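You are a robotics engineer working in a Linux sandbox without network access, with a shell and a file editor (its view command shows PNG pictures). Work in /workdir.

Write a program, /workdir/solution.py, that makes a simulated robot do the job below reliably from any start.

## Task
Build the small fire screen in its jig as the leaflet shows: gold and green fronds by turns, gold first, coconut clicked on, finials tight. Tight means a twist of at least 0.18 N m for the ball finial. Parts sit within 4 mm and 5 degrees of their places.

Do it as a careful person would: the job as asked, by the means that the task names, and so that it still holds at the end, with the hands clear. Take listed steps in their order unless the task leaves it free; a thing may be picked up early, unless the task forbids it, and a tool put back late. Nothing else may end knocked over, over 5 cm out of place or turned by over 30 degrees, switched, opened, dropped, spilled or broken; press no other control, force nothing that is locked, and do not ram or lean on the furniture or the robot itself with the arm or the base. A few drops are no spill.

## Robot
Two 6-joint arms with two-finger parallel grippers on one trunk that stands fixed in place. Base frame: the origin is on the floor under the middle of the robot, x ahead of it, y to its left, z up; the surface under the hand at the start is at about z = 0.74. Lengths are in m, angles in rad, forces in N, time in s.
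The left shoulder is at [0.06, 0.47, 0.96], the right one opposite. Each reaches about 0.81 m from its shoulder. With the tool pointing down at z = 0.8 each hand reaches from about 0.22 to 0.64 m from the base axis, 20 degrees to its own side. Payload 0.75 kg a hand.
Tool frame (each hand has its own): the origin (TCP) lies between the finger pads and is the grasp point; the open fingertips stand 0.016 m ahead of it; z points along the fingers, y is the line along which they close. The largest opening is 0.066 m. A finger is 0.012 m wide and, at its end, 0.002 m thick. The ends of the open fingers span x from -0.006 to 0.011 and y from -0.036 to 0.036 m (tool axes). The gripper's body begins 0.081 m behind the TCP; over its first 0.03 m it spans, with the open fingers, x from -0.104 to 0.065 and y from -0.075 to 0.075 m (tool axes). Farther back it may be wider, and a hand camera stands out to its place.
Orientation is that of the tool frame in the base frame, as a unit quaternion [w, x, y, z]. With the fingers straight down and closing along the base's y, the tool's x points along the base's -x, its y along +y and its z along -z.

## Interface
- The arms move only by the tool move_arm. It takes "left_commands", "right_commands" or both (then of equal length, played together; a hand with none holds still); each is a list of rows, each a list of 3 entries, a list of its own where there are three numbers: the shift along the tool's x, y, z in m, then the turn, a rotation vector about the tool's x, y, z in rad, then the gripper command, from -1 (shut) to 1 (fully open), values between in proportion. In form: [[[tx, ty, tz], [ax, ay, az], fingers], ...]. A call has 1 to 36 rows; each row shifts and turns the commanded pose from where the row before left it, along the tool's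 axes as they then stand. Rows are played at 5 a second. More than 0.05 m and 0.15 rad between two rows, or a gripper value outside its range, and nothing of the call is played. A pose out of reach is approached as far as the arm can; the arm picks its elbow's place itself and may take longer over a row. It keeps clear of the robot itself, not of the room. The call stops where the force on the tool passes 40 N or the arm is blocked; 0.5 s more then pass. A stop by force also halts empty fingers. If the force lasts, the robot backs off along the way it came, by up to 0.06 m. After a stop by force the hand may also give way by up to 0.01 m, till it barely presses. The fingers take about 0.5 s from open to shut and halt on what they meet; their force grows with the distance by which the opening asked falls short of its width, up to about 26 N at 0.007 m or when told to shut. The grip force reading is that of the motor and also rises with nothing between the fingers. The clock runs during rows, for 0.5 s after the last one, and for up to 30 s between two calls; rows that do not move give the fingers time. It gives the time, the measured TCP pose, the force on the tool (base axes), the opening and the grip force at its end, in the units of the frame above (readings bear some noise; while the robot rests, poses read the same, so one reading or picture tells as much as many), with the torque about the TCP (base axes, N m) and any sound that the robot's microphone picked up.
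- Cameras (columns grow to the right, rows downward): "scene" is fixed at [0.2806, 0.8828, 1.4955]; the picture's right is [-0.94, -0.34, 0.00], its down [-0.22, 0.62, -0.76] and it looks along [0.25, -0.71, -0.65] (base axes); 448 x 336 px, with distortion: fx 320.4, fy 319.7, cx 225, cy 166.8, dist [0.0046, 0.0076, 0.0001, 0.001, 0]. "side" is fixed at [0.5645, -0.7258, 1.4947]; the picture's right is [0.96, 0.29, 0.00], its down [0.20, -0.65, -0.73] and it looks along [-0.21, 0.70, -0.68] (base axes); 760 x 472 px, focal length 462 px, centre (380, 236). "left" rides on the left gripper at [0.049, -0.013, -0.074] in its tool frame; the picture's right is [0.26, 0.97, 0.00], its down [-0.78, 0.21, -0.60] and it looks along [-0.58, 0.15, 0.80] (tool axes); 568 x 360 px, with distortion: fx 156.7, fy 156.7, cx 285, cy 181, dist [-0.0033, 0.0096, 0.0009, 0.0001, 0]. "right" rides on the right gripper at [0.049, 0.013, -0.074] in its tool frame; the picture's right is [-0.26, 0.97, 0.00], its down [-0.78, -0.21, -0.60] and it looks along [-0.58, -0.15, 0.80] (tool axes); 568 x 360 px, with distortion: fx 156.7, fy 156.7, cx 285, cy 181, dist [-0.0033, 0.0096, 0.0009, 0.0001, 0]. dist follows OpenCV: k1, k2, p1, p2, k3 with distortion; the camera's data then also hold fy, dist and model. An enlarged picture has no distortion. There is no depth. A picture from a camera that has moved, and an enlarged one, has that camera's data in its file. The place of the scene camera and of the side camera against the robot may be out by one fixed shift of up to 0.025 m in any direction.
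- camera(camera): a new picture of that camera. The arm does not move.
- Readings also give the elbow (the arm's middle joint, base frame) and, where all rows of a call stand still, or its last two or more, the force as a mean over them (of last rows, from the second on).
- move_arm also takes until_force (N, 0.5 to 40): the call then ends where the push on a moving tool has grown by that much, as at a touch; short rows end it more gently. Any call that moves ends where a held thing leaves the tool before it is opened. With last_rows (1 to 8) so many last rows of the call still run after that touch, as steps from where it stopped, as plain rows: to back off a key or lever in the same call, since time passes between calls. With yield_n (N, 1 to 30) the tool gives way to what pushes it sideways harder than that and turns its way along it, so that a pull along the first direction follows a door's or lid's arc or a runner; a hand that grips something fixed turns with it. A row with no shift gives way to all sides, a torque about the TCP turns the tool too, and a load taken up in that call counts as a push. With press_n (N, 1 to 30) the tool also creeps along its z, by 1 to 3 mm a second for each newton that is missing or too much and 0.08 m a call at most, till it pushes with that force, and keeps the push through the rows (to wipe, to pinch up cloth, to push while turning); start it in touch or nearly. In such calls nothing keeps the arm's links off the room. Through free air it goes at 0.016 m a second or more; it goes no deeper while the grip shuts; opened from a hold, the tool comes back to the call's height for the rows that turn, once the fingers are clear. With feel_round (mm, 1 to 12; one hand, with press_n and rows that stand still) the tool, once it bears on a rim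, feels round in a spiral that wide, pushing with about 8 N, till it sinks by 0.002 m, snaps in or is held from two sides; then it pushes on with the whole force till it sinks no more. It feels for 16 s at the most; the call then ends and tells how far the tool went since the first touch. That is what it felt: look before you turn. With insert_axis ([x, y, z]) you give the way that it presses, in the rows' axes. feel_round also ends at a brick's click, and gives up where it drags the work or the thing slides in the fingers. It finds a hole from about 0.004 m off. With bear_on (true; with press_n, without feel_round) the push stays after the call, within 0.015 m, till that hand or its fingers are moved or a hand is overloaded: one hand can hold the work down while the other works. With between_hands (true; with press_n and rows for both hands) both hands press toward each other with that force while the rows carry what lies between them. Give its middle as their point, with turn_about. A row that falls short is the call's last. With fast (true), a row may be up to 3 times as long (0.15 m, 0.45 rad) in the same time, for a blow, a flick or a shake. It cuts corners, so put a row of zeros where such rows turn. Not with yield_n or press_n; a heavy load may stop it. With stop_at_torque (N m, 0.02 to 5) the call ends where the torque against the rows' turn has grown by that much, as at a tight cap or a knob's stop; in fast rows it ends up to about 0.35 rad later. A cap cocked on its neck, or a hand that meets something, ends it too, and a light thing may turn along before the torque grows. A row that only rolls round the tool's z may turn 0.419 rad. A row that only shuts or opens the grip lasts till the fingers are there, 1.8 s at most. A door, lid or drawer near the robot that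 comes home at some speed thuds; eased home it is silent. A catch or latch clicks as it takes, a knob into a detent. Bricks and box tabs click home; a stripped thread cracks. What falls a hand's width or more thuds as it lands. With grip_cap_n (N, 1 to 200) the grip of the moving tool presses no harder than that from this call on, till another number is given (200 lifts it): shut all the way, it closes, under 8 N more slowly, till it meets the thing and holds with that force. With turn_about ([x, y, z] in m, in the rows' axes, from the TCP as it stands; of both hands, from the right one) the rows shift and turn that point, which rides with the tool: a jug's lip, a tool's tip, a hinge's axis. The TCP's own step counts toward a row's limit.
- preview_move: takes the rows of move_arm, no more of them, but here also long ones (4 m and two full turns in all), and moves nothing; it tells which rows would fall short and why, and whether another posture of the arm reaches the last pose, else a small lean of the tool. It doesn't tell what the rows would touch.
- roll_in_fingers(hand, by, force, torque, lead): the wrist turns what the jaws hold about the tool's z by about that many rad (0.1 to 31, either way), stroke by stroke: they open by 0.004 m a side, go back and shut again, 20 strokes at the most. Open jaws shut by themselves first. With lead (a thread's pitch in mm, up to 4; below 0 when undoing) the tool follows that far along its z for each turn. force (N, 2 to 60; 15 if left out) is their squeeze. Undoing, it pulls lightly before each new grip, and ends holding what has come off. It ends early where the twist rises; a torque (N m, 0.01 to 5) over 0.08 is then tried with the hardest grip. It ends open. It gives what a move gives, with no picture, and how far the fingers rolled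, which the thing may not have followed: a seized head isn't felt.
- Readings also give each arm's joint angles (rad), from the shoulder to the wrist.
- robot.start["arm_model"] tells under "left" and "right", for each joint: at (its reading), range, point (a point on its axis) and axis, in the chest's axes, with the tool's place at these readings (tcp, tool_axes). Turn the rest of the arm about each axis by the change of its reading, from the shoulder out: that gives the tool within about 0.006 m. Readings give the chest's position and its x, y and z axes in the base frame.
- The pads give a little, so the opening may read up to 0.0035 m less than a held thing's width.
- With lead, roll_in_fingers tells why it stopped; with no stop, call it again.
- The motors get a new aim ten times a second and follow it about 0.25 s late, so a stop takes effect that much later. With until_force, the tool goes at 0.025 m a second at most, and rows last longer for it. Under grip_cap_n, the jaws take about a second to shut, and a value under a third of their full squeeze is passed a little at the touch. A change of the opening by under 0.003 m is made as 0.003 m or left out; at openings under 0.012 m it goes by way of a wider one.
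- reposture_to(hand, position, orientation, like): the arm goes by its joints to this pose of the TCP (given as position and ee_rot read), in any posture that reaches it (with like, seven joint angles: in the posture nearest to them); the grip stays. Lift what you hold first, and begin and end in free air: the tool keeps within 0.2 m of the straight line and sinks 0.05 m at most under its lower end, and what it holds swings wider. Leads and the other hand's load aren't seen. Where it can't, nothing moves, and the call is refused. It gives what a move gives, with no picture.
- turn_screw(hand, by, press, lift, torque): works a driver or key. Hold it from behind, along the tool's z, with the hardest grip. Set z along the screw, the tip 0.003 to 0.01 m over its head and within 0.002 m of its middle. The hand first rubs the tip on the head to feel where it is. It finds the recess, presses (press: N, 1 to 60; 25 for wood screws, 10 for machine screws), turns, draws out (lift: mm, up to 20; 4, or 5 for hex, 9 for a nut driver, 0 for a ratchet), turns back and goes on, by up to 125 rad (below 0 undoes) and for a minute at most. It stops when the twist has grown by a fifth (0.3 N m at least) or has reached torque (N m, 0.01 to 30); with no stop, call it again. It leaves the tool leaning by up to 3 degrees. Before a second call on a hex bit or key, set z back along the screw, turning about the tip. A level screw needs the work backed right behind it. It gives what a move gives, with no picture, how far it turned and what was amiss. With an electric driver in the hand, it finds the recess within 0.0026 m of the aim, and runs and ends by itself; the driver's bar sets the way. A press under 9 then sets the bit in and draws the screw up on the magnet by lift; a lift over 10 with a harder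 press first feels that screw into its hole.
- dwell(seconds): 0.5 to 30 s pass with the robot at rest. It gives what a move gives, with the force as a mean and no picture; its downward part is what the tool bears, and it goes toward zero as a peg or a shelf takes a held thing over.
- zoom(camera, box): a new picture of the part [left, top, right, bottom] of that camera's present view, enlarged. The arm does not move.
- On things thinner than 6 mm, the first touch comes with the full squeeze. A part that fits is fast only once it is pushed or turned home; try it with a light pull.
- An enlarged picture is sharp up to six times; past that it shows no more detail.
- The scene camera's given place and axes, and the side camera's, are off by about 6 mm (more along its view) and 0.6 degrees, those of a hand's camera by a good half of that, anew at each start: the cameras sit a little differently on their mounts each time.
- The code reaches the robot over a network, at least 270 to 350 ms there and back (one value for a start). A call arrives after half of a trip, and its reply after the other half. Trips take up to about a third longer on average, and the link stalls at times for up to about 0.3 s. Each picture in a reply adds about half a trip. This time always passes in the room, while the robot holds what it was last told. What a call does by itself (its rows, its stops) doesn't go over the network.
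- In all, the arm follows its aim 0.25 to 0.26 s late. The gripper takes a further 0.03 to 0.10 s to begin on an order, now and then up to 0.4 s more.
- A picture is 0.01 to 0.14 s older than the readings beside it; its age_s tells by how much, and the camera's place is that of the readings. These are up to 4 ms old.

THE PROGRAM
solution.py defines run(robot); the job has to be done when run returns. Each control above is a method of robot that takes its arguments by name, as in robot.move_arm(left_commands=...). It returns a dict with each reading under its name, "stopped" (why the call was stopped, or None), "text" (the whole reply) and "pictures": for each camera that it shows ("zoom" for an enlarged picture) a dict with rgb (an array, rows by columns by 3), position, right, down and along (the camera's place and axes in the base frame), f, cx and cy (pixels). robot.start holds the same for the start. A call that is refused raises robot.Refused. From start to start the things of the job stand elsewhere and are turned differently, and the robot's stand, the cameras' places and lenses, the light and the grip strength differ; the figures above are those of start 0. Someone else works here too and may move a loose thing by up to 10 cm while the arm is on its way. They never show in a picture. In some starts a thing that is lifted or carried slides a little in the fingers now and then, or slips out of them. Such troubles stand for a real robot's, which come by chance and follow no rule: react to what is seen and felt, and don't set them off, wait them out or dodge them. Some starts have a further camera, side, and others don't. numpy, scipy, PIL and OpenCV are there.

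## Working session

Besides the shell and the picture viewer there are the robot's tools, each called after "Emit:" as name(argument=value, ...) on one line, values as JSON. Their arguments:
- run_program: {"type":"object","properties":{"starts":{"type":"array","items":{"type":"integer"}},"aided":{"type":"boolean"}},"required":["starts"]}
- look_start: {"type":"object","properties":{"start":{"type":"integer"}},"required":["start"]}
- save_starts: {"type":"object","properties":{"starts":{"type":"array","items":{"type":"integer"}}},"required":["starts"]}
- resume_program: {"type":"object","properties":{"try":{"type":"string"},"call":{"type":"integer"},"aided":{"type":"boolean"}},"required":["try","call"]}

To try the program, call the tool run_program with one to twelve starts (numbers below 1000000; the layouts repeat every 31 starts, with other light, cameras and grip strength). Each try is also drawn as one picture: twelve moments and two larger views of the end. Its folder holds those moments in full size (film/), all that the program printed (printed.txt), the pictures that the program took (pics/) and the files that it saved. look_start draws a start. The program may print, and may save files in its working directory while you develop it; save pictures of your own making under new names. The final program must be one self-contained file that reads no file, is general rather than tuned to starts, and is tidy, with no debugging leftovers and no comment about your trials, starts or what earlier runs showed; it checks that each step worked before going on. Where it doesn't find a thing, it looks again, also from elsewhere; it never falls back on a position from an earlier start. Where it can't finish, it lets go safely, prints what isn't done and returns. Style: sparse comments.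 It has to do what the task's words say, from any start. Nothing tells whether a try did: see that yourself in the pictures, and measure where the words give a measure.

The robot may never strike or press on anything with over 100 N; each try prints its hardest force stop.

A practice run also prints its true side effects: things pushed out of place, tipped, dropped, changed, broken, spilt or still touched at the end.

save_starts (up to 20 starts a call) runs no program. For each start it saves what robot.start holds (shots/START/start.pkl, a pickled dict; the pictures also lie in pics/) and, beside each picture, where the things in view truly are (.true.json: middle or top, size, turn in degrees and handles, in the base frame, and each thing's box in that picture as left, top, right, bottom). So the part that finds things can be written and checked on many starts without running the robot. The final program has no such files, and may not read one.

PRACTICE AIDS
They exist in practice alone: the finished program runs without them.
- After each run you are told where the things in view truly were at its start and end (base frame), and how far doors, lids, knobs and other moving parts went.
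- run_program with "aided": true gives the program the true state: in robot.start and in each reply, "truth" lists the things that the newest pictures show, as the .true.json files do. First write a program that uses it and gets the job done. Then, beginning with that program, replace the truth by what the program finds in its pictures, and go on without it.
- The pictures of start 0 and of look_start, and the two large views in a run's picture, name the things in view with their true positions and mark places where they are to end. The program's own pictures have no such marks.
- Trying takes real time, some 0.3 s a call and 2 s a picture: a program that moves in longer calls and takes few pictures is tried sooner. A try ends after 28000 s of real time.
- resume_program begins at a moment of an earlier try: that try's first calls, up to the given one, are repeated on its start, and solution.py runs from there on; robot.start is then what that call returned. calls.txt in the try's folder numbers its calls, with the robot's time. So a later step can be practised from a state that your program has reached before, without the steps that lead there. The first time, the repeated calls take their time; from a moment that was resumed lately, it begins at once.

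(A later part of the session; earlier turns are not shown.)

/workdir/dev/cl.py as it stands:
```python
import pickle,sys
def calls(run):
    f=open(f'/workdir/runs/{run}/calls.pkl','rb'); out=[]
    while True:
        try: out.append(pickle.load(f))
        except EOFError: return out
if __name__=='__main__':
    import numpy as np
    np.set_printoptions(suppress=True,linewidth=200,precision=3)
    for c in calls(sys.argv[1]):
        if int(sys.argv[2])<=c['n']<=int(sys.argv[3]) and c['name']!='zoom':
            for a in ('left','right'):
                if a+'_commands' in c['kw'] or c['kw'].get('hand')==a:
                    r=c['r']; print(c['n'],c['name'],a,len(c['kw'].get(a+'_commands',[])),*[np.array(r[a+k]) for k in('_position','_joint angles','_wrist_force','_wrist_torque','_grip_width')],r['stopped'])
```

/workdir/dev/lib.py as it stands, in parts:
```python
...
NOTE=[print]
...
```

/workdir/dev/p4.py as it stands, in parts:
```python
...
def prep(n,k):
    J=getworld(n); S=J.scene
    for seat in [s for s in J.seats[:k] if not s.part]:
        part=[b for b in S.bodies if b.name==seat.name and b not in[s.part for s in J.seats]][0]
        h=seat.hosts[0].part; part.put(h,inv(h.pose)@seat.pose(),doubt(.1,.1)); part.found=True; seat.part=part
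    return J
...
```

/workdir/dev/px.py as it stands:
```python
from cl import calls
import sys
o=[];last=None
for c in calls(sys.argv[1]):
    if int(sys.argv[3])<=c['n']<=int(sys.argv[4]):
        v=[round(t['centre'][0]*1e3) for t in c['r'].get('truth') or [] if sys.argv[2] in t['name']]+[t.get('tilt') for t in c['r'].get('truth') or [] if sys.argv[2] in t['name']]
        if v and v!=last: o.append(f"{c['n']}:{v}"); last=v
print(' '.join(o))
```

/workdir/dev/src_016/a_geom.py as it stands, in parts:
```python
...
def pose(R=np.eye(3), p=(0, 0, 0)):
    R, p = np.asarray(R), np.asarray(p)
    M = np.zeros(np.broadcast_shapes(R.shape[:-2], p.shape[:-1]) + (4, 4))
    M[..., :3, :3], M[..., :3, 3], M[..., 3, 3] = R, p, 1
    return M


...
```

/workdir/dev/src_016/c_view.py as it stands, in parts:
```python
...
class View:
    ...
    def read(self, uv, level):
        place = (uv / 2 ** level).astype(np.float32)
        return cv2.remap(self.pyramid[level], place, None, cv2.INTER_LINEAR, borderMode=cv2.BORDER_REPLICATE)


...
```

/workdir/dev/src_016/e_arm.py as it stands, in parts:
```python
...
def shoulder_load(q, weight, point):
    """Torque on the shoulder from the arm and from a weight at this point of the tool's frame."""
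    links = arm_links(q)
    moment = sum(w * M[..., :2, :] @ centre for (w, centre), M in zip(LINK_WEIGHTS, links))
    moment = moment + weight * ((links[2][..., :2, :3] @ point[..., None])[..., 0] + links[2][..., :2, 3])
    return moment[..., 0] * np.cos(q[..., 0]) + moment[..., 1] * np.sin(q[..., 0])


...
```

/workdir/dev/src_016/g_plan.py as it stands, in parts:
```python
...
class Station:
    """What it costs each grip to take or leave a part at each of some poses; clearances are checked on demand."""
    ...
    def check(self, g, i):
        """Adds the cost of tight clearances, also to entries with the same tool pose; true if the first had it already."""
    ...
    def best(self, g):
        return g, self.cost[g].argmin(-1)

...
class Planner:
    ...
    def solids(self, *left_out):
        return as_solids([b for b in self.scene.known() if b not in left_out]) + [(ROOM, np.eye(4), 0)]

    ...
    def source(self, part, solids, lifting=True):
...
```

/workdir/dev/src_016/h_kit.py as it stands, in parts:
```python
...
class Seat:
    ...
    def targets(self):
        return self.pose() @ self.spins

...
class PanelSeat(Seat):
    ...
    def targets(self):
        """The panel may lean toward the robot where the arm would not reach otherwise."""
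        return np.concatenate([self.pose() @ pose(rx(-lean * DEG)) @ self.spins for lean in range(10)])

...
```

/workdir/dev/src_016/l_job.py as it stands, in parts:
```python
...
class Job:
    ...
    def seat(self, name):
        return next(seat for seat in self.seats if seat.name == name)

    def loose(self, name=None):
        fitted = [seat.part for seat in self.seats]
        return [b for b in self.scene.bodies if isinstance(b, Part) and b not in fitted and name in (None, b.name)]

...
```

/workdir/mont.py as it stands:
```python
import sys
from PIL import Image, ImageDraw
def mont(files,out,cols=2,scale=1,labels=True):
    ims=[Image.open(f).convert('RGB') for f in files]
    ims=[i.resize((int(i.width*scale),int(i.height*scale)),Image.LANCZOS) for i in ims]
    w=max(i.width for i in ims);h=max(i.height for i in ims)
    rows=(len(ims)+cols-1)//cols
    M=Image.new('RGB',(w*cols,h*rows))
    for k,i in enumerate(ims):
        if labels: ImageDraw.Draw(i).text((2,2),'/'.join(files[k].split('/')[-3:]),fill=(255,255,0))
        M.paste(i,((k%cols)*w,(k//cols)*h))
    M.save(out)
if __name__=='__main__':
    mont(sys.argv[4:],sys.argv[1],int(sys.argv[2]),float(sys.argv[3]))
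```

```bash
cd /workdir; ./ls_ 016_start60 596 700 150 | head -24; echo ...; ./ls_ 016_start60 1290 1524 130 | grep -v "level\|find coconut \[(\[0\.[0-5]" | head -70
```

```text
603 find coconut [([0.5, 48.]), ([0.6, 20.]), ([0.05, 308.])] [(0.2, [559, 198, 777]), (0.1, [597, 203, 755])]
606 find coconut [([0.44, 36.]), ([0.73, 44.]), ([0.13, 412.])] [(0.2, [571, 179, 768]), (0.1, [578, 206, 764])]
609 find coconut [([0.43, 28.]), ([0.33, 12.]), ([0.04, 316.])] [(0.1, [792, 242, 751]), (0.1, [593, 209, 748])]
649 find coconut [([0.51, 668.]), ([0.54, 672.]), ([0.96, 636.])] [(2.1, [337, -298, 762]), (2.0, [335, -296, 762])]
649 plan coconut [4.78] ['fit right at [0, 0, 15] tilt 34>38 0.7 1.1']
652 look coconut [rd] [-0.2 0.4 0.5] [-0.2 0.8 -1.4] coconut:1.00 foot rack:1.00
654 grip coconut 20.9 22.0
655 STOP move_arm stopped in row 5 (right hand): the held thing left the tool; the coanded pose is now the measured one
655 TROUBLE a move was stopped: the coconut slipped out
662 find coconut [([0.61, 672.]), ([0.59, 660.]), ([0.51, 640.])] [(2.2, [343, -308, 759]), (2.0, [340, -310, 758])]
665 find coconut [([0.6, 664.]), ([0.47, 624.]), ([0.51, 632.])] [(2.0, [342, -308, 759]), (2.0, [353, -323, 751])]
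668 find coconut [([0.48, 648.]), ([0.59, 572.]), ([0.51, 632.])] [(2.0, [356, -323, 753]), (2.0, [354, -324, 749])]
...
1298 find coconut [([0.61, 684.]), ([0.59, 540.]), ([0.47, 636.])] [(2.1, [342, -307, 758]), (2.0, [350, -326, 747])]
1344 find coconut [([0.63, 684.]), ([0.45, 656.]), ([0.51, 632.])] [(2.0, [342, -310, 757]), (2.0, [356, -319, 757])]
1398 plan coconut [5.8] ['fit right at [0, 0, 15] tilt 6>123 0.5 1.5']
1402 look coconut [rd] [1.7 -1.4 0.5] [3.6 2.6 1.6] coconut:0.79 foot rack:0.96
1404 grip coconut 21.1 22.0
1405 glide 0 [-0.7 0.5 0.6] [0.3 0.1 0.6] [0.8 0.4 -3.] [0.01 -0.07 -0.02] 
1407 look coconut [rl] [1. -0.7 -0.8] [-1.6 1.7 3.5] coconut:0.70 foot rack:0.99
1408 look coconut [rld] [1.1 -0.6 -0.] [0.3 2.6 1.2] coconut:0.64 foot rack:0.99
1408 look coconut [rld] [-0.5 0.3 -8.4] [-14.3 -19. 4.1] coconut:0.62 foot rack:0.98
1408 look coconut [rld] [4.9 -1.6 8.5] [16.4 28. -7.6] coconut:0.51 foot rack:0.98
1408 look coconut [rld] [-1.9 0.7 -4.4] [-13.3 -16. 3.4] coconut:0.71 foot rack:0.99
1413 look coconut [rds] [-1.3 0.2 -0.8] [-0.4 -1.2 0.7] coconut:0.75 trunk:0.68
1416 look coconut [rd] [-0.3 -0.9 0.3] [-0.4 0.2 2.7] coconut:0.83 trunk:0.54
1418 glide 0 [-0.7 0.3 6.1] [0.4 -0.7 0.] [-2.2 -3.6 2.8] [-0.01 0.07 0.03] 
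1419 glide -5 [-0.4 0.6 0.7] [0.4 0.2 0.2] [0.8 1.5 3.6] [0.01 -0.03 0.1] 
1422 look coconut [rd] [0.5 0. 0.3] [0.1 -0.9 0.8] coconut:0.87 trunk:0.64
1422 misfit [9.28 0.91 1.17] [0.6 -0.3 9.3] [0.3 -1.1 1.1]
1423 glide -8 [-0.6 0.5 0.7] [0.3 0.2 -0.1] [0.8 1.1 4.4] [-0.03 -0.04 0.1] 
1426 look coconut [rs] [1.8 -0.4 0.2] [-0.4 -2.1 -0.9] coconut:0.84 trunk:0.53
1426 misfit [9.68 1.92 1.36] [1.7 0.6 9.7] [-0.1 -1.4 -1.6]
1427 glide 3 [1. 0.6 4.4] [0.5 -0.2 -0.1] [2.5 4.8 -2.7] [0.01 -0.09 -0.05] 
1430 look coconut [rs] [-0.2 -0.2 -0.2] [0.1 -0.8 0.5] coconut:0.76 trunk:0.48
1433 glide 0 [-1. 1.4 3.7] [-0.4 -0.6 -0.] [-1.7 -3.4 4.6] [-0.01 0.05 0.08] 
1434 glide 0 [-0.9 1.8 4.] [-0.1 -0.5 0.1] [-1.2 -1.5 5.] [-0.02 -0.12 -0.12] 
1435 glide -5 [-0.4 1.6 0.2] [-0. 0.2 0.1] [1.1 3.5 1.4] [0.03 -0.04 -0.03] 
1438 look coconut [rs] [0.7 0.8 0.6] [0.4 -0.7 0.6] coconut:0.79 trunk:0.35
1438 misfit [6.14 1.35 1.05] [-0.9 1.3 6.1] [0.5 -0.9 0.8]
1439 glide -8 [-1. 2.6 -0.1] [-0. 0.2 0.1] [-0.4 1. 2.6] [0. -0.04 0.13] 
1442 look coconut [rs] [-0.4 -0.3 0.4] [0.2 1.4 -0.8] coconut:0.79 trunk:0.33
1442 misfit [6.46 2.17 0.88] [-1.5 1.8 6.4] [0.4 0.8 -0.4]
1443 glide 3 [0.8 0.7 2.4] [-0.3 -0.1 -0.2] [1.3 2.7 -2.7] [0.03 0.02 -0.11] 
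1446 look coconut [rs] [0.1 -0.4 0.1] [0.3 -0.5 -0.8] coconut:0.70 trunk:0.44
1447 look coconut [rsd] [-0.8 -0. -1.1] [-0.2 -0.1 -0.4] coconut:0.73 trunk:0.54
1450 glide 0 [-0.2 0.8 6.8] [0.2 -0.9 0.3] [-0.1 0.7 4.3] [-0.02 0.05 0.02] 
1451 glide -5 [-2.3 1.3 -0.5] [0.2 0.2 0.2] [0.3 1.1 2.6] [-0.02 0. 0.09] 
1454 look coconut [rs] [1. 0.1 0.7] [-0.6 -1.3 -0.8] coconut:0.77 trunk:0.35
1454 misfit [9.35 1.2 1.53] [-0.8 1.1 9.3] [-0.6 -1.4 -0.9]
1455 glide -8 [-2.2 1.3 0.1] [0.1 0. 0.1] [1.4 4.5 3.] [-0.02 -0.03 0.08] 
1458 look coconut [rs] [-0.6 0. -0.1] [0.4 0.8 0.2] coconut:0.77 trunk:0.32
1458 misfit [7.37 2.63 0.64] [-2.5 0.7 7.4] [0.4 0.5 0.5]
1459 glide 3 [1.6 -2.2 7.4] [0.6 -0.5 -0.3] [0.2 1.1 -3.1] [-0.02 0.05 0.12] 
1459 TROUBLE the coconut does not go in
1459 plan coconut [3.49] ['fit right at [2, -3, 16] tilt 98>97 1.1 1.2']
1462 look coconut [rs] [-0. -0.9 -0.7] [0.2 -0.5 -1.] coconut:0.80 trunk:0.40
1465 glide 0 [-0.9 0.4 5.2] [0.5 -0.7 0.4] [-0.5 1.7 3.3] [0.01 0.1 0.05] 
1466 glide -5 [-2.5 0.5 -0.5] [0.4 0. 0.1] [2. 3.9 1.3] [-0.02 0.03 0.09] 
1469 look coconut [rs] [0.2 0.7 1.5] [0.4 1.4 -0.8] coconut:0.82 trunk:0.40
1469 misfit [7.5 2.69 1.48] [-2.6 0.7 7.5] [0.9 1.2 -0.5]
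1470 glide -8 [-2.8 1.8 0.5] [0.1 0. 0.3] [0.2 0.1 4.] [-0.06 -0.03 0.05] 
1473 look coconut [rs] [0.6 -0.1 -0.2] [0.2 -2.7 0.4] coconut:0.77 trunk:0.35
1473 misfit [6.02 2.26 3.03] [-2.2 0.2 6.] [0.5 -3. 0.8]
1474 glide 3 [-1.2 -0.5 6.2] [0.6 -0.7 0.1] [-0.8 0.6 -3.2] [0.05 -0.06 -0.07] 
1477 look coconut [rs] [0.1 -1. -1.1] [-0.1 -0.5 0.2] coconut:0.82 trunk:0.39
1481 glide 0 [-1.7 0.8 2.9] [0. -0.9 0.1] [0. 2.1 5.] [0.03 0. -0.01] 
1482 glide 0 [-1.2 1.5 3.4] [-0.1 -0.7 0.3] [-2. -1.9 4.6] [-0.04 -0.15 -0.07] 
1483 glide -5 [-2. 0.7 -2.4] [-0.3 0.4 0.] [-0.6 0.9 -1.2] [-0.05 0. -0.01] 
1486 look coconut [rs] [0.3 0.7 1.2] [0. -0.9 -0.] coconut:0.82 trunk:0.38
1486 misfit [4.53 3.11 1.42] [-3. 1. 4.5] [0.3 -1.4 0.1]
1487 glide -3 [-2. 0.5 0.9] [-0.1 0.1 0.2] [0.1 1.3 -0.5] [-0.01 -0.07 -0.05] 
1490 look coconut [rs] [0.2 -0.1 -0.1] [0.3 -0.9 0.1] coconut:0.83 trunk:0.41
1490 misfit [5.15 1.96 1.21] [-2. -0.1 5.1] [0.4 -1.1 -0.]
1491 glide -3 [-1.9 0.3 0.3] [-0.4 -0.3 0.1] [-2. -2.2 2.5] [-0.01 -0.08 -0.11] 
1494 look coconut [rs] [0.2 0. 0.5] [0.3 0.7 0.] coconut:0.84 trunk:0.40
1494 misfit [3.19 3.55 0.19] [-3.4 1.2 3.2] [0.2 0.1 0.1]
1495 glide -3 [-3. 1.3 1.3] [0.1 0. 0.1] [-3.3 -3.8 1.] [0.01 0.07 -0.06] 
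1498 look coconut [rs] [0.6 -0.1 0.1] [0.1 -2. 0.2] coconut:0.82 trunk:0.36
1498 misfit [4.09 3.15 2.35] [-2.6 1.8 4.1] [-0.4 -2.3 0.1]
1499 glide -10 [-2.5 0.9 -4.8] [-0.7 0.6 -0.2] [-1.2 -0.3 3.9] [-0.01 -0.05 -0.07] 
1500 glide -14 [-4. 0.6 0.] [0. 0.1 0.3] [-0.3 2.6 9.2] [-0.01 0. -0.1] 
1501 glide -18 [-3.7 0.9 0.6] [-0.3 0.2 0.2] [-3.8 -3.6 10.2] [-0.02 -0.12 -0.07] 
```

```bash
cd /workdir; rm -f v/*; python mont.py v/a.png 1 1.2 runs/016_start60/look_1402_* runs/016_start60/look_1416_* runs/016_start55/look_0667_*; grep -h "look coconut.*trunk" runs/01[56]*/log.txt | sed -E 's/.*trunk:([0-9.\/]+).*/\1/' | head -50 | tr '\n' ' '
```

```text
0.75/337 0.85/161 0.03/140 0.52/426 0.46/409 0.50/415 0.48/411 0.51/411 0.64/128 0.63/266 0.62/256 0.81/295 0.82/262 0.75/272 0.60/80 0.79/118 0.79/118 0.81/113 0.78/113 0.81/113 0.81/113 0.81/113 0.81/113 0.83/180 0.85/128 0.73/78 0.82/56 0.71/380 0.78/249 0.71/378 0.68/638 0.72/701 0.74/684 0.67/708 0.70/690 0.67/693 0.75/633 0.69/719 0.64/343 0.69/416 0.73/420 0.73/425 0.68/406 0.69/304 0.69/316 0.68/312 0.70/424 0.77/186 0.77/186 0.74/186 
```

View /workdir/v/a.png

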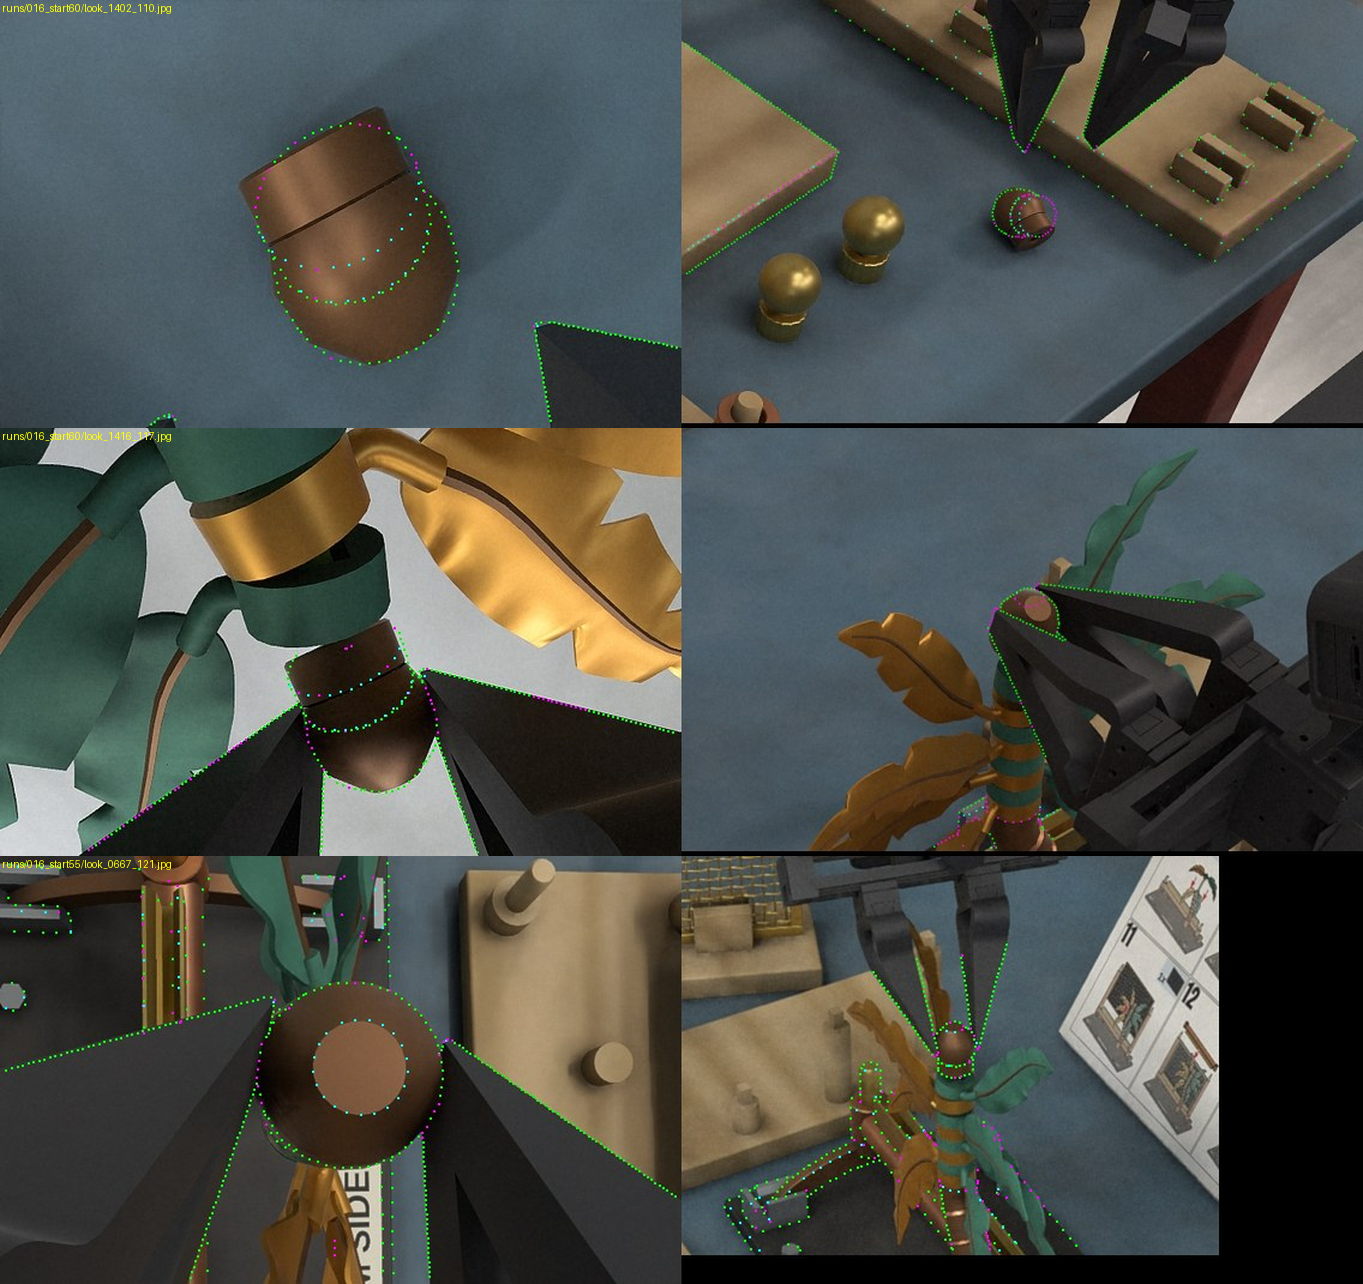

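```bash
cd /workdir; ./ls_ 016_start60 1588 1714 140 | grep -v "level" | awk '!(/look panel/ && $1==p){print} {p=$1}' | head -70; cd dev; python px.py 016_start60 panel 1600 1720 | cut -c1-400
```

```text
1591 look panel [sl] [-0.2 0.5 0.1] [0.1 -0.1 -0.1] panel:0.97 panel rac:0.97
1593 grip panel 4.7 4.8
1594 glide 2 [-0.1 1.2 3.1] [-0.1 -0.4 0.3] [0. -0.6 -7.4] [0.03 -0.05 0.] 
1596 look panel [sl] [0.2 0.2 0.9] [-0.3 -0.1 0.2] panel:0.95 panel rac:0.82
1600 look panel [sld] [-0.2 0. -0.4] [-0.1 -0.2 0.1] panel:0.96 socketed :0.90
1604 look panel [sld] [-0.3 -0.1 -0.2] [-0.1 -0. 0.] panel:0.90 socketed :0.85
1604 lean 1.5 True [-0.57 0.64 0.7 -0.42 1.22 0.67]
1604 lean 1.5 True [-0.55 0.69 0.7 -0.55 1.29 0.93]
1605 lean 1.5 True [-0.53 0.75 0.6 -0.59 1.39 1.02]
1605 lean 1.5 True [-0.53 0.74 0.62 -0.59 1.38 1.03]
1608 look panel [sd] [-1.2 0.1 -0.2] [0.2 0.4 -0.1] panel:0.79 socketed :0.86
1608 lean 0.75 True [-0.53 0.73 0.65 -0.59 1.36 1.04]
1609 lean 0.75 True [-0.53 0.73 0.65 -0.59 1.36 1.04]
1610 lean 0.5 True [-0.53 0.74 0.63 -0.6 1.37 1.03]
1612 glide 0 [1.3 -0.7 3.8] [-0.9 -0.3 0.2] [6.6 -2.1 7.4] [0.27 0.05 -0.01] 
1612 lean 0.25 True [-0.53 0.74 0.65 -0.6 1.37 1.04]
1613 glide -5 [-0.2 0.1 -8.9] [1.1 0.5 -0.3] [-2.7 1. -5.6] [0. 0. -0.02] 
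1613 lean -1.25 True [-0.53 0.76 0.67 -0.62 1.35 1.05]
1614 glide -3 [1.4 0.5 -0.6] [0.1 -0.2 0.1] [2.9 -1.1 1.8] [0.28 0.05 -0.06] 
1614 lean -1.5 True [-0.52 0.77 0.66 -0.62 1.36 1.05]
1617 look panel [sd] [-0.7 -1.1 -0.] [-0.6 0.2 -0.] panel:0.93 socketed :0.89
1617 misfit [-0.11 3.07 1.43] [-3.8 -0.3 -0.2] [-0.4 1.4 -0.3]
1622 look panel [sdl] [4.1 -0.4 -0.] [0.6 -2.4 0.5] panel:0.96 upright:0.93
1622 panel lean -3.6
1622 misfit [-0.22 0.3 1.07] [0.3 -0.6 -0.2] [0.2 -1. 0.1]
1623 ===== panel call 1623
1623 plan plain rail [7.08] ['fit left at [0, 15, 12] tilt 43>44 0.5 1.3']
1626 look plain rail [lr] [-1.8 -1. 1.4] [-0.1 3.2 -0.3] plain rai:0.95 rail rack:0.98
1628 grip plain rail 21.2 21.8
1629 glide 2 [0.4 0.3 3.] [0.1 0. -0.4] [-0.4 0.5 -4.9] [0.07 -0.08 0.09] 
1631 look plain rail [ls] [2.1 0.6 -0.5] [-0.1 -8.7 0.1] plain rai:0.95 rail rack:0.94
1631 lean 6.5 False [-0.49 0.78 0.44 -0.68 1.55 0.94]
1635 look plain rail [lsr] [0.5 -0.9 0.6] [1.5 -3.4 -0.2] plain rai:0.94 upright:0.94
1635 lean 9.5 False [-0.48 0.8 0.44 -0.71 1.53 0.96]
1635 lean 8.75 False [-0.47 0.81 0.43 -0.72 1.54 0.95]
1638 look plain rail [ls] [-0.1 0.2 -0.2] [-0.3 -0.7 -0.1] plain rai:0.93 upright:0.96
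1638 lean 10.0 False [-0.48 0.81 0.43 -0.71 1.53 0.95]
1639 lean 10.0 False [-0.48 0.81 0.43 -0.71 1.53 0.95]
1640 lean 10.0 False [-0.48 0.81 0.43 -0.71 1.53 0.95]
1643 look panel [sdr] [-1.1 0.1 1.1] [-0.4 0. -0.2] panel:0.93 upright:0.95
1643 panel lean -4.5
1643 lean 8.75 False [-0.48 0.82 0.44 -0.72 1.54 0.95]
1644 glide 0 [-1.4 1.1 1.9] [0.4 0.4 0.] [2.7 -1.5 -1.4] [0.17 0.06 -0.03] 
1644 lean 7.75 False [-0.47 0.83 0.43 -0.73 1.54 0.94]
1645 glide 0 [0.8 1.8 1.7] [-0.1 -0.2 0.2] [1.9 -1. -0.5] [0.13 0.03 -0.02] 
1645 lean 7.0 False [-0.47 0.83 0.44 -0.73 1.54 0.95]
1646 glide 0 [0.3 0.6 -0.3] [0.4 0.6 -0.] [-6.6 3. -4.8] [0.07 -0.03 0.09] 
1646 lean 6.75 False [-0.47 0.84 0.43 -0.73 1.55 0.94]
1649 look plain rail [ls] [-0.9 0. -0.4] [-0. 1.9 -0.] plain rai:0.97 upright:1.00
1649 misfit [23.4 1.81 4.93] [-1.7 0.4 23.4] [-0.2 -4.9 -0.3]
1649 lean 5.5 False [-0.47 0.83 0.44 -0.73 1.54 0.95]
1650 glide 0 [0.3 0.2 6.] [-0.1 -0.5 -0.1] [7.9 -4.9 -0.7] [0.07 0.1 -0.02] 
1650 lean 6.25 False [-0.47 0.83 0.43 -0.72 1.54 0.95]
1651 glide -5 [1.1 1.1 -3.3] [0.5 0.2 0.] [8.7 -4.6 -1.8] [0.07 0.03 -0.05] 
1651 lean 5.5 False [-0.47 0.83 0.44 -0.73 1.54 0.95]
1652 glide 0 [-0.4 0.5 7.5] [-0.2 -0.7 0.] [-1.1 1.2 -5.4] [0. -0.07 0.07] 
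1652 lean 6.5 False [-0.47 0.83 0.43 -0.72 1.54 0.95]
1653 glide -5 [0.7 0.8 -4.3] [0.6 0.3 -0.] [8. -4.5 -1.4] [0.04 0.05 -0.02] 
1653 lean 5.5 False [-0.47 0.83 0.44 -0.73 1.54 0.95]
1654 glide 0 [-1. 1.4 4.6] [-0.3 -0.4 0.] [9.1 -4.4 -0.9] [0.13 -0.01 -0.06] 
1654 lean 6.0 False [-0.47 0.83 0.43 -0.72 1.54 0.95]
1655 glide -5 [1.8 -0.9 -3.4] [0.6 0.4 0.1] [7.1 -3.3 -1.3] [0.11 0.07 -0.06] 
1655 lean 5.25 False [-0.47 0.84 0.43 -0.73 1.54 0.94]
1658 look plain rail [ls] [-0.1 0. -0.] [-0.5 -1. -0.1] plain rai:0.97 upright:1.00
1658 misfit [23.8 0.54 6.78] [-0.1 0.5 23.8] [-0.7 -6.7 0.1]
1658 lean 7.0 False [-0.48 0.83 0.44 -0.71 1.53 0.95]
1659 glide 0 [-0.8 -0.2 3.5] [-0.1 -0.2 -0.2] [6.5 -3.2 -2.4] [0.04 0.05 -0.01] 
1659 lean 7.5 False [-0.48 0.82 0.44 -0.71 1.53 0.95]
1660 glide -5 [0.4 1.6 -3.1] [0.5 -0. -0.] [10.1 -4.4 -0.8] [0.14 0.02 -0.04] 
1660 lean 6.75 False [-0.48 0.84 0.43 -0.72 1.54 0.94]
1600:[438, 2] 1601:[531, 0] 1605:[536, 2] 1606:[532, 2] 1609:[533, 3] 1610:[530, 2] 1611:[534, 2] 1613:[532, 2] 1614:[534, 1] 1615:[533, 1] 1618:[531, 2] 1669:[530, 3] 1687:[529, 3] 1690:[531, 2] 1691:[528, 4] 1702:[527, 4] 1703:[528, 4]
```

```bash
cd /workdir/dev; cat > h4.py <<'E'
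from p4 import *
NOTE[0]=lambda *a:0
for n in sys.argv[1:]:
    J=prep(n,16); seat=J.seats[16]; P=J.planner; part=J.loose(seat.name)[0]
    src=P.source(part,P.solids(part)); G=src.grips; goal=Station(P,part,G,seat.targets(),seat.way(),src.solids)
    g=np.flatnonzero(np.isfinite(src.cost.min(1)+goal.cost.min(1))&(abs(G.point[:,1])<.02)); src.check(*src.best(g)); goal.check(*goal.best(g)); goal.check(*goal.best(g))
    g,i=goal.best(g); T=goal.poses[i]@G.pose[g]; az=np.round(np.arcsin(T[:,2,1]*np.sign(T[:,0,1]))/DEG/12)*12; c=src.cost[g,0]+goal.cost[g,i]+G.cost[g]
    print(n,J.scene.jig.pose[:2,3])
    for k in(0,1):
      for a in sorted(set(az)):
        m=np.flatnonzero((az==a)&(G.arm[g]==k))
        if len(m):
            j=m[c[m].argmin()]; print('  ','LR'[k],a,len(m),np.isfinite(c[m]).sum(),f'src {src.cost[g[j],0]:.1f} goal {goal.cost[g[j],i[j]]:.1f}',T[j,:3,2],goal.q[g[j],i[j]],round(float(shoulder_load(goal.q[g[j],i[j]],3.1,0*EZ)),1))
E
python h4.py 016_60 32 34
```

```text
016_60 [0.54 0.07]
   L -36.0 18 0 src inf goal inf [-0.59  0.   -0.81] [0. 0. 0. 0. 0. 0.] 1.3
   L -24.0 14 0 src inf goal inf [-0.13 -0.95 -0.28] [-0.42  0.78  0.92 -1.35  1.24  1.17] 11.0
   L -12.0 24 0 src inf goal inf [-0.07 -0.95 -0.3 ] [-0.43  0.72  1.01 -1.34  1.16  1.4 ] 10.8
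   L -0.0 46 1 src 2.3 goal 4.4 [-0.   -0.67 -0.74] [-0.49  0.71  0.73 -0.68  1.34  1.1 ] 10.7
   L 12.0 68 4 src 3.0 goal 4.5 [ 0.15 -0.67 -0.73] [-0.52  0.56  1.01 -0.64  1.08  1.28] 10.2
   L 24.0 60 0 src inf goal inf [ 0.27 -0.74 -0.61] [-0.56  0.52  1.17 -0.77  0.79 -1.61] 10.1
   L 36.0 116 0 src inf goal inf [ 0.58 -0.11 -0.8 ] [-0.83  0.69  0.74  0.37  1.2  -2.43] 10.7
   R 12.0 5 0 src inf goal inf [ 0.07  0.95 -0.3 ] [ 0.63  0.87  0.75  1.14  0.91 -1.56] 11.7
   R 24.0 19 0 src inf goal inf [ 0.13  0.95 -0.28] [ 0.65  0.81  0.88  1.2   0.81 -1.84] 11.5
   R 36.0 36 0 src inf goal inf [ 0.18  0.95 -0.25] [ 0.66  0.77  0.98  1.3   0.72 -2.15] 11.3
32 [0.59 0.02]
   L 12.0 2 0 src inf goal inf [ 0.06 -0.95 -0.3 ] [-0.47  0.92  0.65 -1.19  1.09  1.59] 11.7
   L 24.0 17 0 src inf goal inf [ 0.12 -0.95 -0.28] [-0.52  0.92  0.67 -1.2   0.97  1.78] 11.8
   L 36.0 51 0 src inf goal inf [ 0.39 -0.74 -0.54] [-0.63  0.79  0.75 -0.57  0.77 -1.68] 11.6
   R 24.0 4 0 src inf goal inf [ 0.13  0.95 -0.28] [ 0.51  0.91  0.68  1.21  0.98 -1.82] 11.7
   R 36.0 39 0 src inf goal inf [ 0.18  0.95 -0.25] [ 0.52  0.85  0.82  1.3   0.89 -2.13] 11.6
34 [0.53 0.1 ]
   L -36.0 81 0 src inf goal inf [-0.56  0.31 -0.77] [0. 0. 0. 0. 0. 0.] 1.3
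   L -24.0 81 0 src inf goal inf [-0.37  0.41 -0.83] [0. 0. 0. 0. 0. 0.] 1.3
   L -12.0 71 0 src 3.1 goal inf [-0.17  0.59 -0.79] [0. 0. 0. 0. 0. 0.] 1.3
   L -0.0 88 10 src 1.2 goal 2.7 [ 0.   -0.67 -0.74] [-0.43  0.63  0.87 -0.68  1.33  1.21] 10.3
   L 12.0 82 10 src 2.0 goal 4.4 [ 0.18 -0.5  -0.85] [-0.5   0.52  0.98 -0.39  1.21  1.2 ] 9.9
   L 24.0 79 0 src inf goal inf [ 0.4  -0.21 -0.89] [-0.69  0.6   0.84  0.09  1.25 -2.21] 10.2
   L 36.0 152 0 src inf goal inf [ 0.58  0.11 -0.8 ] [-0.83  0.68  0.75  0.53  1.37 -2.43] 10.5
   R 36.0 5 0 src inf goal inf [ 0.18  0.95 -0.25] [ 0.72  0.91  0.7   1.18  0.68 -1.95] 12.0
```

```bash
cd /workdir/dev; python - <<'E'
s=open('h4.py').read()
s=s.replace("np.isfinite(c[m]).sum(),","np.isfinite(src.cost[g[m],0]).sum(),np.isfinite(goal.cost[g[m],i[m]]).sum(),np.isfinite(c[m]).sum(),").replace("j=m[c[m].argmin()]","j=m[(np.minimum(src.cost[g,0],99)+goal.cost[g,i])[m].argmin()]").replace("if len(m):","if len(m) and a>=0:").replace("<.02))","<.04))")
open('h4.py','w').write(s)
E
python h4.py 016_60 32 35 33| cut -c1-150; python p5.py 32 plain | grep "^plan\|^32" | cut -c1-200
```

```text
016_60 [0.54 0.07]
   L -0.0 74 2 2 2 src 2.3 goal 4.4 [-0.   -0.67 -0.74] [-0.49  0.71  0.73 -0.68  1.34  1.1 ] 10.7
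   L 12.0 112 21 13 12 src 3.0 goal 4.5 [ 0.15 -0.67 -0.73] [-0.52  0.56  1.01 -0.64  1.08  1.28] 10.2
   L 24.0 96 10 3 3 src 4.8 goal 6.8 [ 0.4  -0.21 -0.89] [-0.7   0.6   0.82  0.07  1.26  0.89] 10.3
   L 36.0 193 0 0 0 src inf goal inf [ 0.57 -0.21 -0.79] [-0.82  0.67  0.79  0.29  1.1  -2.39] 10.7
   R -0.0 2 0 0 0 src inf goal inf [ 0.    0.95 -0.31] [ 0.6   0.89  0.71  1.14  1.02 -1.36] 11.7
   R 12.0 10 0 0 0 src inf goal inf [ 0.07  0.95 -0.3 ] [ 0.61  0.82  0.84  1.18  0.91 -1.62] 11.5
   R 24.0 29 0 0 0 src inf goal inf [ 0.13  0.95 -0.28] [ 0.63  0.77  0.96  1.24  0.82 -1.9 ] 11.3
   R 36.0 57 0 0 0 src inf goal inf [ 0.18  0.95 -0.25] [ 0.64  0.73  1.05  1.34  0.74 -2.2 ] 11.1
32 [0.59 0.02]
   L -0.0 1 0 0 0 src inf goal inf [-0.   -0.98 -0.21] [-0.42  0.93  0.68 -1.34  1.18  1.5 ] 11.6
   L 12.0 6 0 0 0 src inf goal inf [ 0.06 -0.95 -0.3 ] [-0.47  0.92  0.65 -1.19  1.09  1.59] 11.7
   L 24.0 31 0 0 0 src inf goal inf [ 0.12 -0.95 -0.28] [-0.52  0.92  0.67 -1.2   0.97  1.78] 11.8
   L 36.0 79 0 0 0 src inf goal inf [ 0.34 -0.81 -0.48] [-0.62  0.85  0.69 -0.72  0.77 -1.56] 11.8
   R 12.0 1 0 0 0 src inf goal inf [ 0.07  0.95 -0.3 ] [ 0.47  0.92  0.64  1.19  1.09 -1.6 ] 11.7
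   R 24.0 13 0 0 0 src inf goal inf [ 0.13  0.95 -0.28] [ 0.49  0.86  0.77  1.24  0.99 -1.88] 11.6
   R 36.0 61 0 0 0 src inf goal inf [ 0.18  0.95 -0.25] [ 0.5   0.81  0.89  1.33  0.91 -2.18] 11.4
35 [0.59 0.05]
   L -0.0 18 0 0 0 src inf goal inf [-0.02 -0.98 -0.21] [-0.44  0.93  0.69 -1.34  1.14  1.52] 11.6
   L 12.0 43 0 0 0 src inf goal inf [ 0.05 -0.95 -0.3 ] [-0.46  0.87  0.74 -1.22  1.05  1.65] 11.5
   L 24.0 84 3 1 1 src 6.8 goal 5.3 [ 0.29 -0.67 -0.68] [-0.5   0.61  0.95 -0.56  0.95  1.42] 10.6
   L 36.0 124 0 0 0 src inf goal inf [ 0.42 -0.68 -0.6 ] [-0.62  0.67  0.92 -0.46  0.71 -1.72] 11.1
33 [0.54 0.01]
   L -0.0 31 0 0 0 src inf goal inf [ 0.   -0.95 -0.31] [-0.56  0.86  0.76 -1.23  1.05  1.41] 11.5
   L 12.0 62 1 1 1 src 7.3 goal 6.6 [ 0.16 -0.67 -0.73] [-0.58  0.69  0.78 -0.55  1.16  1.15] 10.8
   L 24.0 68 0 0 0 src inf goal inf [ 0.27 -0.74 -0.61] [-0.67  0.73  0.82 -0.58  0.87 -1.85] 11.2
   L 36.0 158 0 0 0 src inf goal inf [ 0.51 -0.5  -0.7 ] [-0.8   0.72  0.78  0.02  0.88 -2.22] 11.2
   R -0.0 20 0 0 0 src inf goal inf [-0.    0.95 -0.31] [ 0.51  0.78  0.92  1.23  1.1  -1.52] 11.1
   R 12.0 39 0 0 0 src inf goal inf [ 0.06  0.95 -0.3 ] [ 0.52  0.72  1.02  1.26  1.01 -1.78] 10.9
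   R 24.0 65 0 0 0 src inf goal inf [ 0.12  0.95 -0.28] [ 0.54  0.68  1.12  1.33  0.92 -2.05] 10.7
   R 36.0 130 0 0 0 src inf goal inf [ 0.18  0.95 -0.25] [ 0.55  0.64  1.2   1.42  0.85 -2.34] 10.6
plan plain rail [20.84] ['fit left at [0, 45, 12] tilt 48>46 lee 0.19 0.22 q4 0.4 1.0']
32 [0.59 0.02]  sim 56 cpu 2
```

```bash
cd /workdir; ./lr 016_start57 38 100 170 | grep -v "look\|glide\|-- call" | head -32; echo; ./lr 016_start54 38 260 150 | grep "plan\|aside\|TROUB\|====" | head -36
```

```text
38 travel left 3 20 [1.8 2.8 -1.4] [0.4 -0.2 0.1] [-0.63 0.55 1.8 0.77 0.32 -0.56]
43 grip trunk 20.2 21.2
46 TROUBLE no clear path for the left arm
47 aside trunk [] []
47 TROUBLE no grip moves the trunk aside
47 aside trunk ['lay down left at [0, 8, 40] tilt 34>33 lee 0.22 0.12 q4 0.4 -1.3'] [array([0.42, 0.56, 0.75])]
49 REFUSED reposture_to it found no way there; nothing moved
49 TROUBLE a move was refused: it found no way there; nothing moved
49 aside trunk [] []
49 TROUBLE no grip moves the trunk aside
49 aside trunk [] []
49 TROUBLE no grip moves the trunk aside
49 aside trunk [] []
49 TROUBLE no grip moves the trunk aside
49 aside trunk [] []
49 TROUBLE no grip moves the trunk aside
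49 aside trunk [] []
49 TROUBLE no grip moves the trunk aside
49 aside trunk [] []
49 TROUBLE no grip moves the trunk aside
49 aside trunk ['lay down left at [0, 8, 40] tilt 180>32 lee -0.24 0.27 q4 0.0 0.5'] [array([0.5 , 0.4 , 0.75])]
51 travel left 3 44 [-2.6 1.1 -1.4] [0.1 0.3 0.6] [-0.28 0.53 1.94 0.97 0.51 -1.28]
59 plan foot [19.61 20.78] ['hand over right at [0, 0, 70] tilt 54>115 lee 0.28 0.60 q4 0.6 1.4', 'fit left at [-30, 0, 26] tilt 87>29 lee 0.56 0.32 q4 1.6 0.5']
59 plan foot [13.01 18.04] ['hand over right at [0, 0, 70] tilt 55>86 lee 0.42 0.36 q4 0.6 0.6', 'fit left at [-30, 0, 26] tilt 99>29 lee 0.63 0.32 q4 1.0 0.5']
60 travel left 3 22 [1.2 -1.1 0.3] [-0.3 -0.1 -0.2] [-0.08 -0.98 2.33 -0.56 1.18 0.76]
61 travel right 2 27 [-0.4 -0.7 -0.] [-0. -0.4 -0.3] [0.03 0.23 2.51 -2.49 0.61 -0.09]
66 grip foot 12.2 12.8
70 travel right 3 29 [0.7 -1.2 0.1] [0.2 0.3 -0.4] [1.12 0.13 1.85 -2.15 0.56 -2.19]
72 travel left 2 37 [0.5 0.6 0.3] [-0. 0.1 -0.1] [-1.15 0.16 2.12 2.4 1.03 1.48]
76 grip foot 7.8 7.6
80 travel right 2 41 [-0.3 0.5 1.] [0.1 -0.1 -0.5] [0.04 -0.96 2.32 0.61 1.2 -0.71]
81 travel left 2 18 [0.6 2.1 -1.9] [0.1 0.4 -0.] [-0.71 0.59 1.66 0.6 0.57 1.95]

60 plan foot [12.94 inf] ['hand over right at [0, 0, 70] tilt 69>81 lee 0.42 0.41 q4 1.3 1.8', 'fit left at [-30, 0, 26] tilt 64>26 lee 0.45 0.26 q4 1
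60 plan foot [inf inf inf] []
78 TROUBLE the foot has moved
79 plan foot [inf inf inf] []
79 TROUBLE no grip brings the foot to its place
79 plan foot [inf inf inf] []
79 TROUBLE no grip brings the foot to its place
79 plan foot [inf inf inf] []
79 TROUBLE no grip brings the foot to its place
79 plan foot [19.65 inf] ['hand over right at [-1, 1, 92] tilt 76>76 lee 0.41 0.41 q4 1.8 1.8', 'fit left at [0, 0, 70] tilt 58>84 lee 0.60 0.45 q4 1.
113 ===== foot call 113
113 plan foot [inf inf inf] []
113 TROUBLE no grip brings the foot to its place
113 plan foot [inf inf inf] []
113 TROUBLE no grip brings the foot to its place
113 plan foot [inf inf inf] []
113 aside upright ['lay down right at [0, 0, 130] tilt 46>50 lee 0.49 0.82 q4 0.7 1.4'] [array([0.3 , -0.35, 0.74])]
133 TROUBLE no grip brings the foot to its place
134 plan foot [inf inf inf] []
134 TROUBLE no grip brings the foot to its place
134 plan foot [inf inf inf] []
134 aside upright ['lay down right at [0, 0, 130] tilt 58>59 lee 0.51 0.73 q4 0.9 1.4'] [array([0.42, -0.45, 0.74])]
151 TROUBLE no grip brings the foot to its place
152 plan foot [3.29] ['fit right at [0, 0, 70] tilt 40>50 lee 0.20 0.13 q4 0.6 0.3']
180 ===== foot call 180
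180 plan socketed rail [3.67] ['fit left at [0, 0, 12] tilt 27>27 lee 0.25 0.35 q4 0.4 0.8']
219 ===== socketed rail call 219
219 plan trunk [10.19 inf] ['hand over left at [0, 8, 40] tilt 8>82 lee 0.62 0.64 q4 0.9 1.2', 'fit right at [0, 27, 80] tilt 85>79 lee 0.63 0.46 q4 1
```

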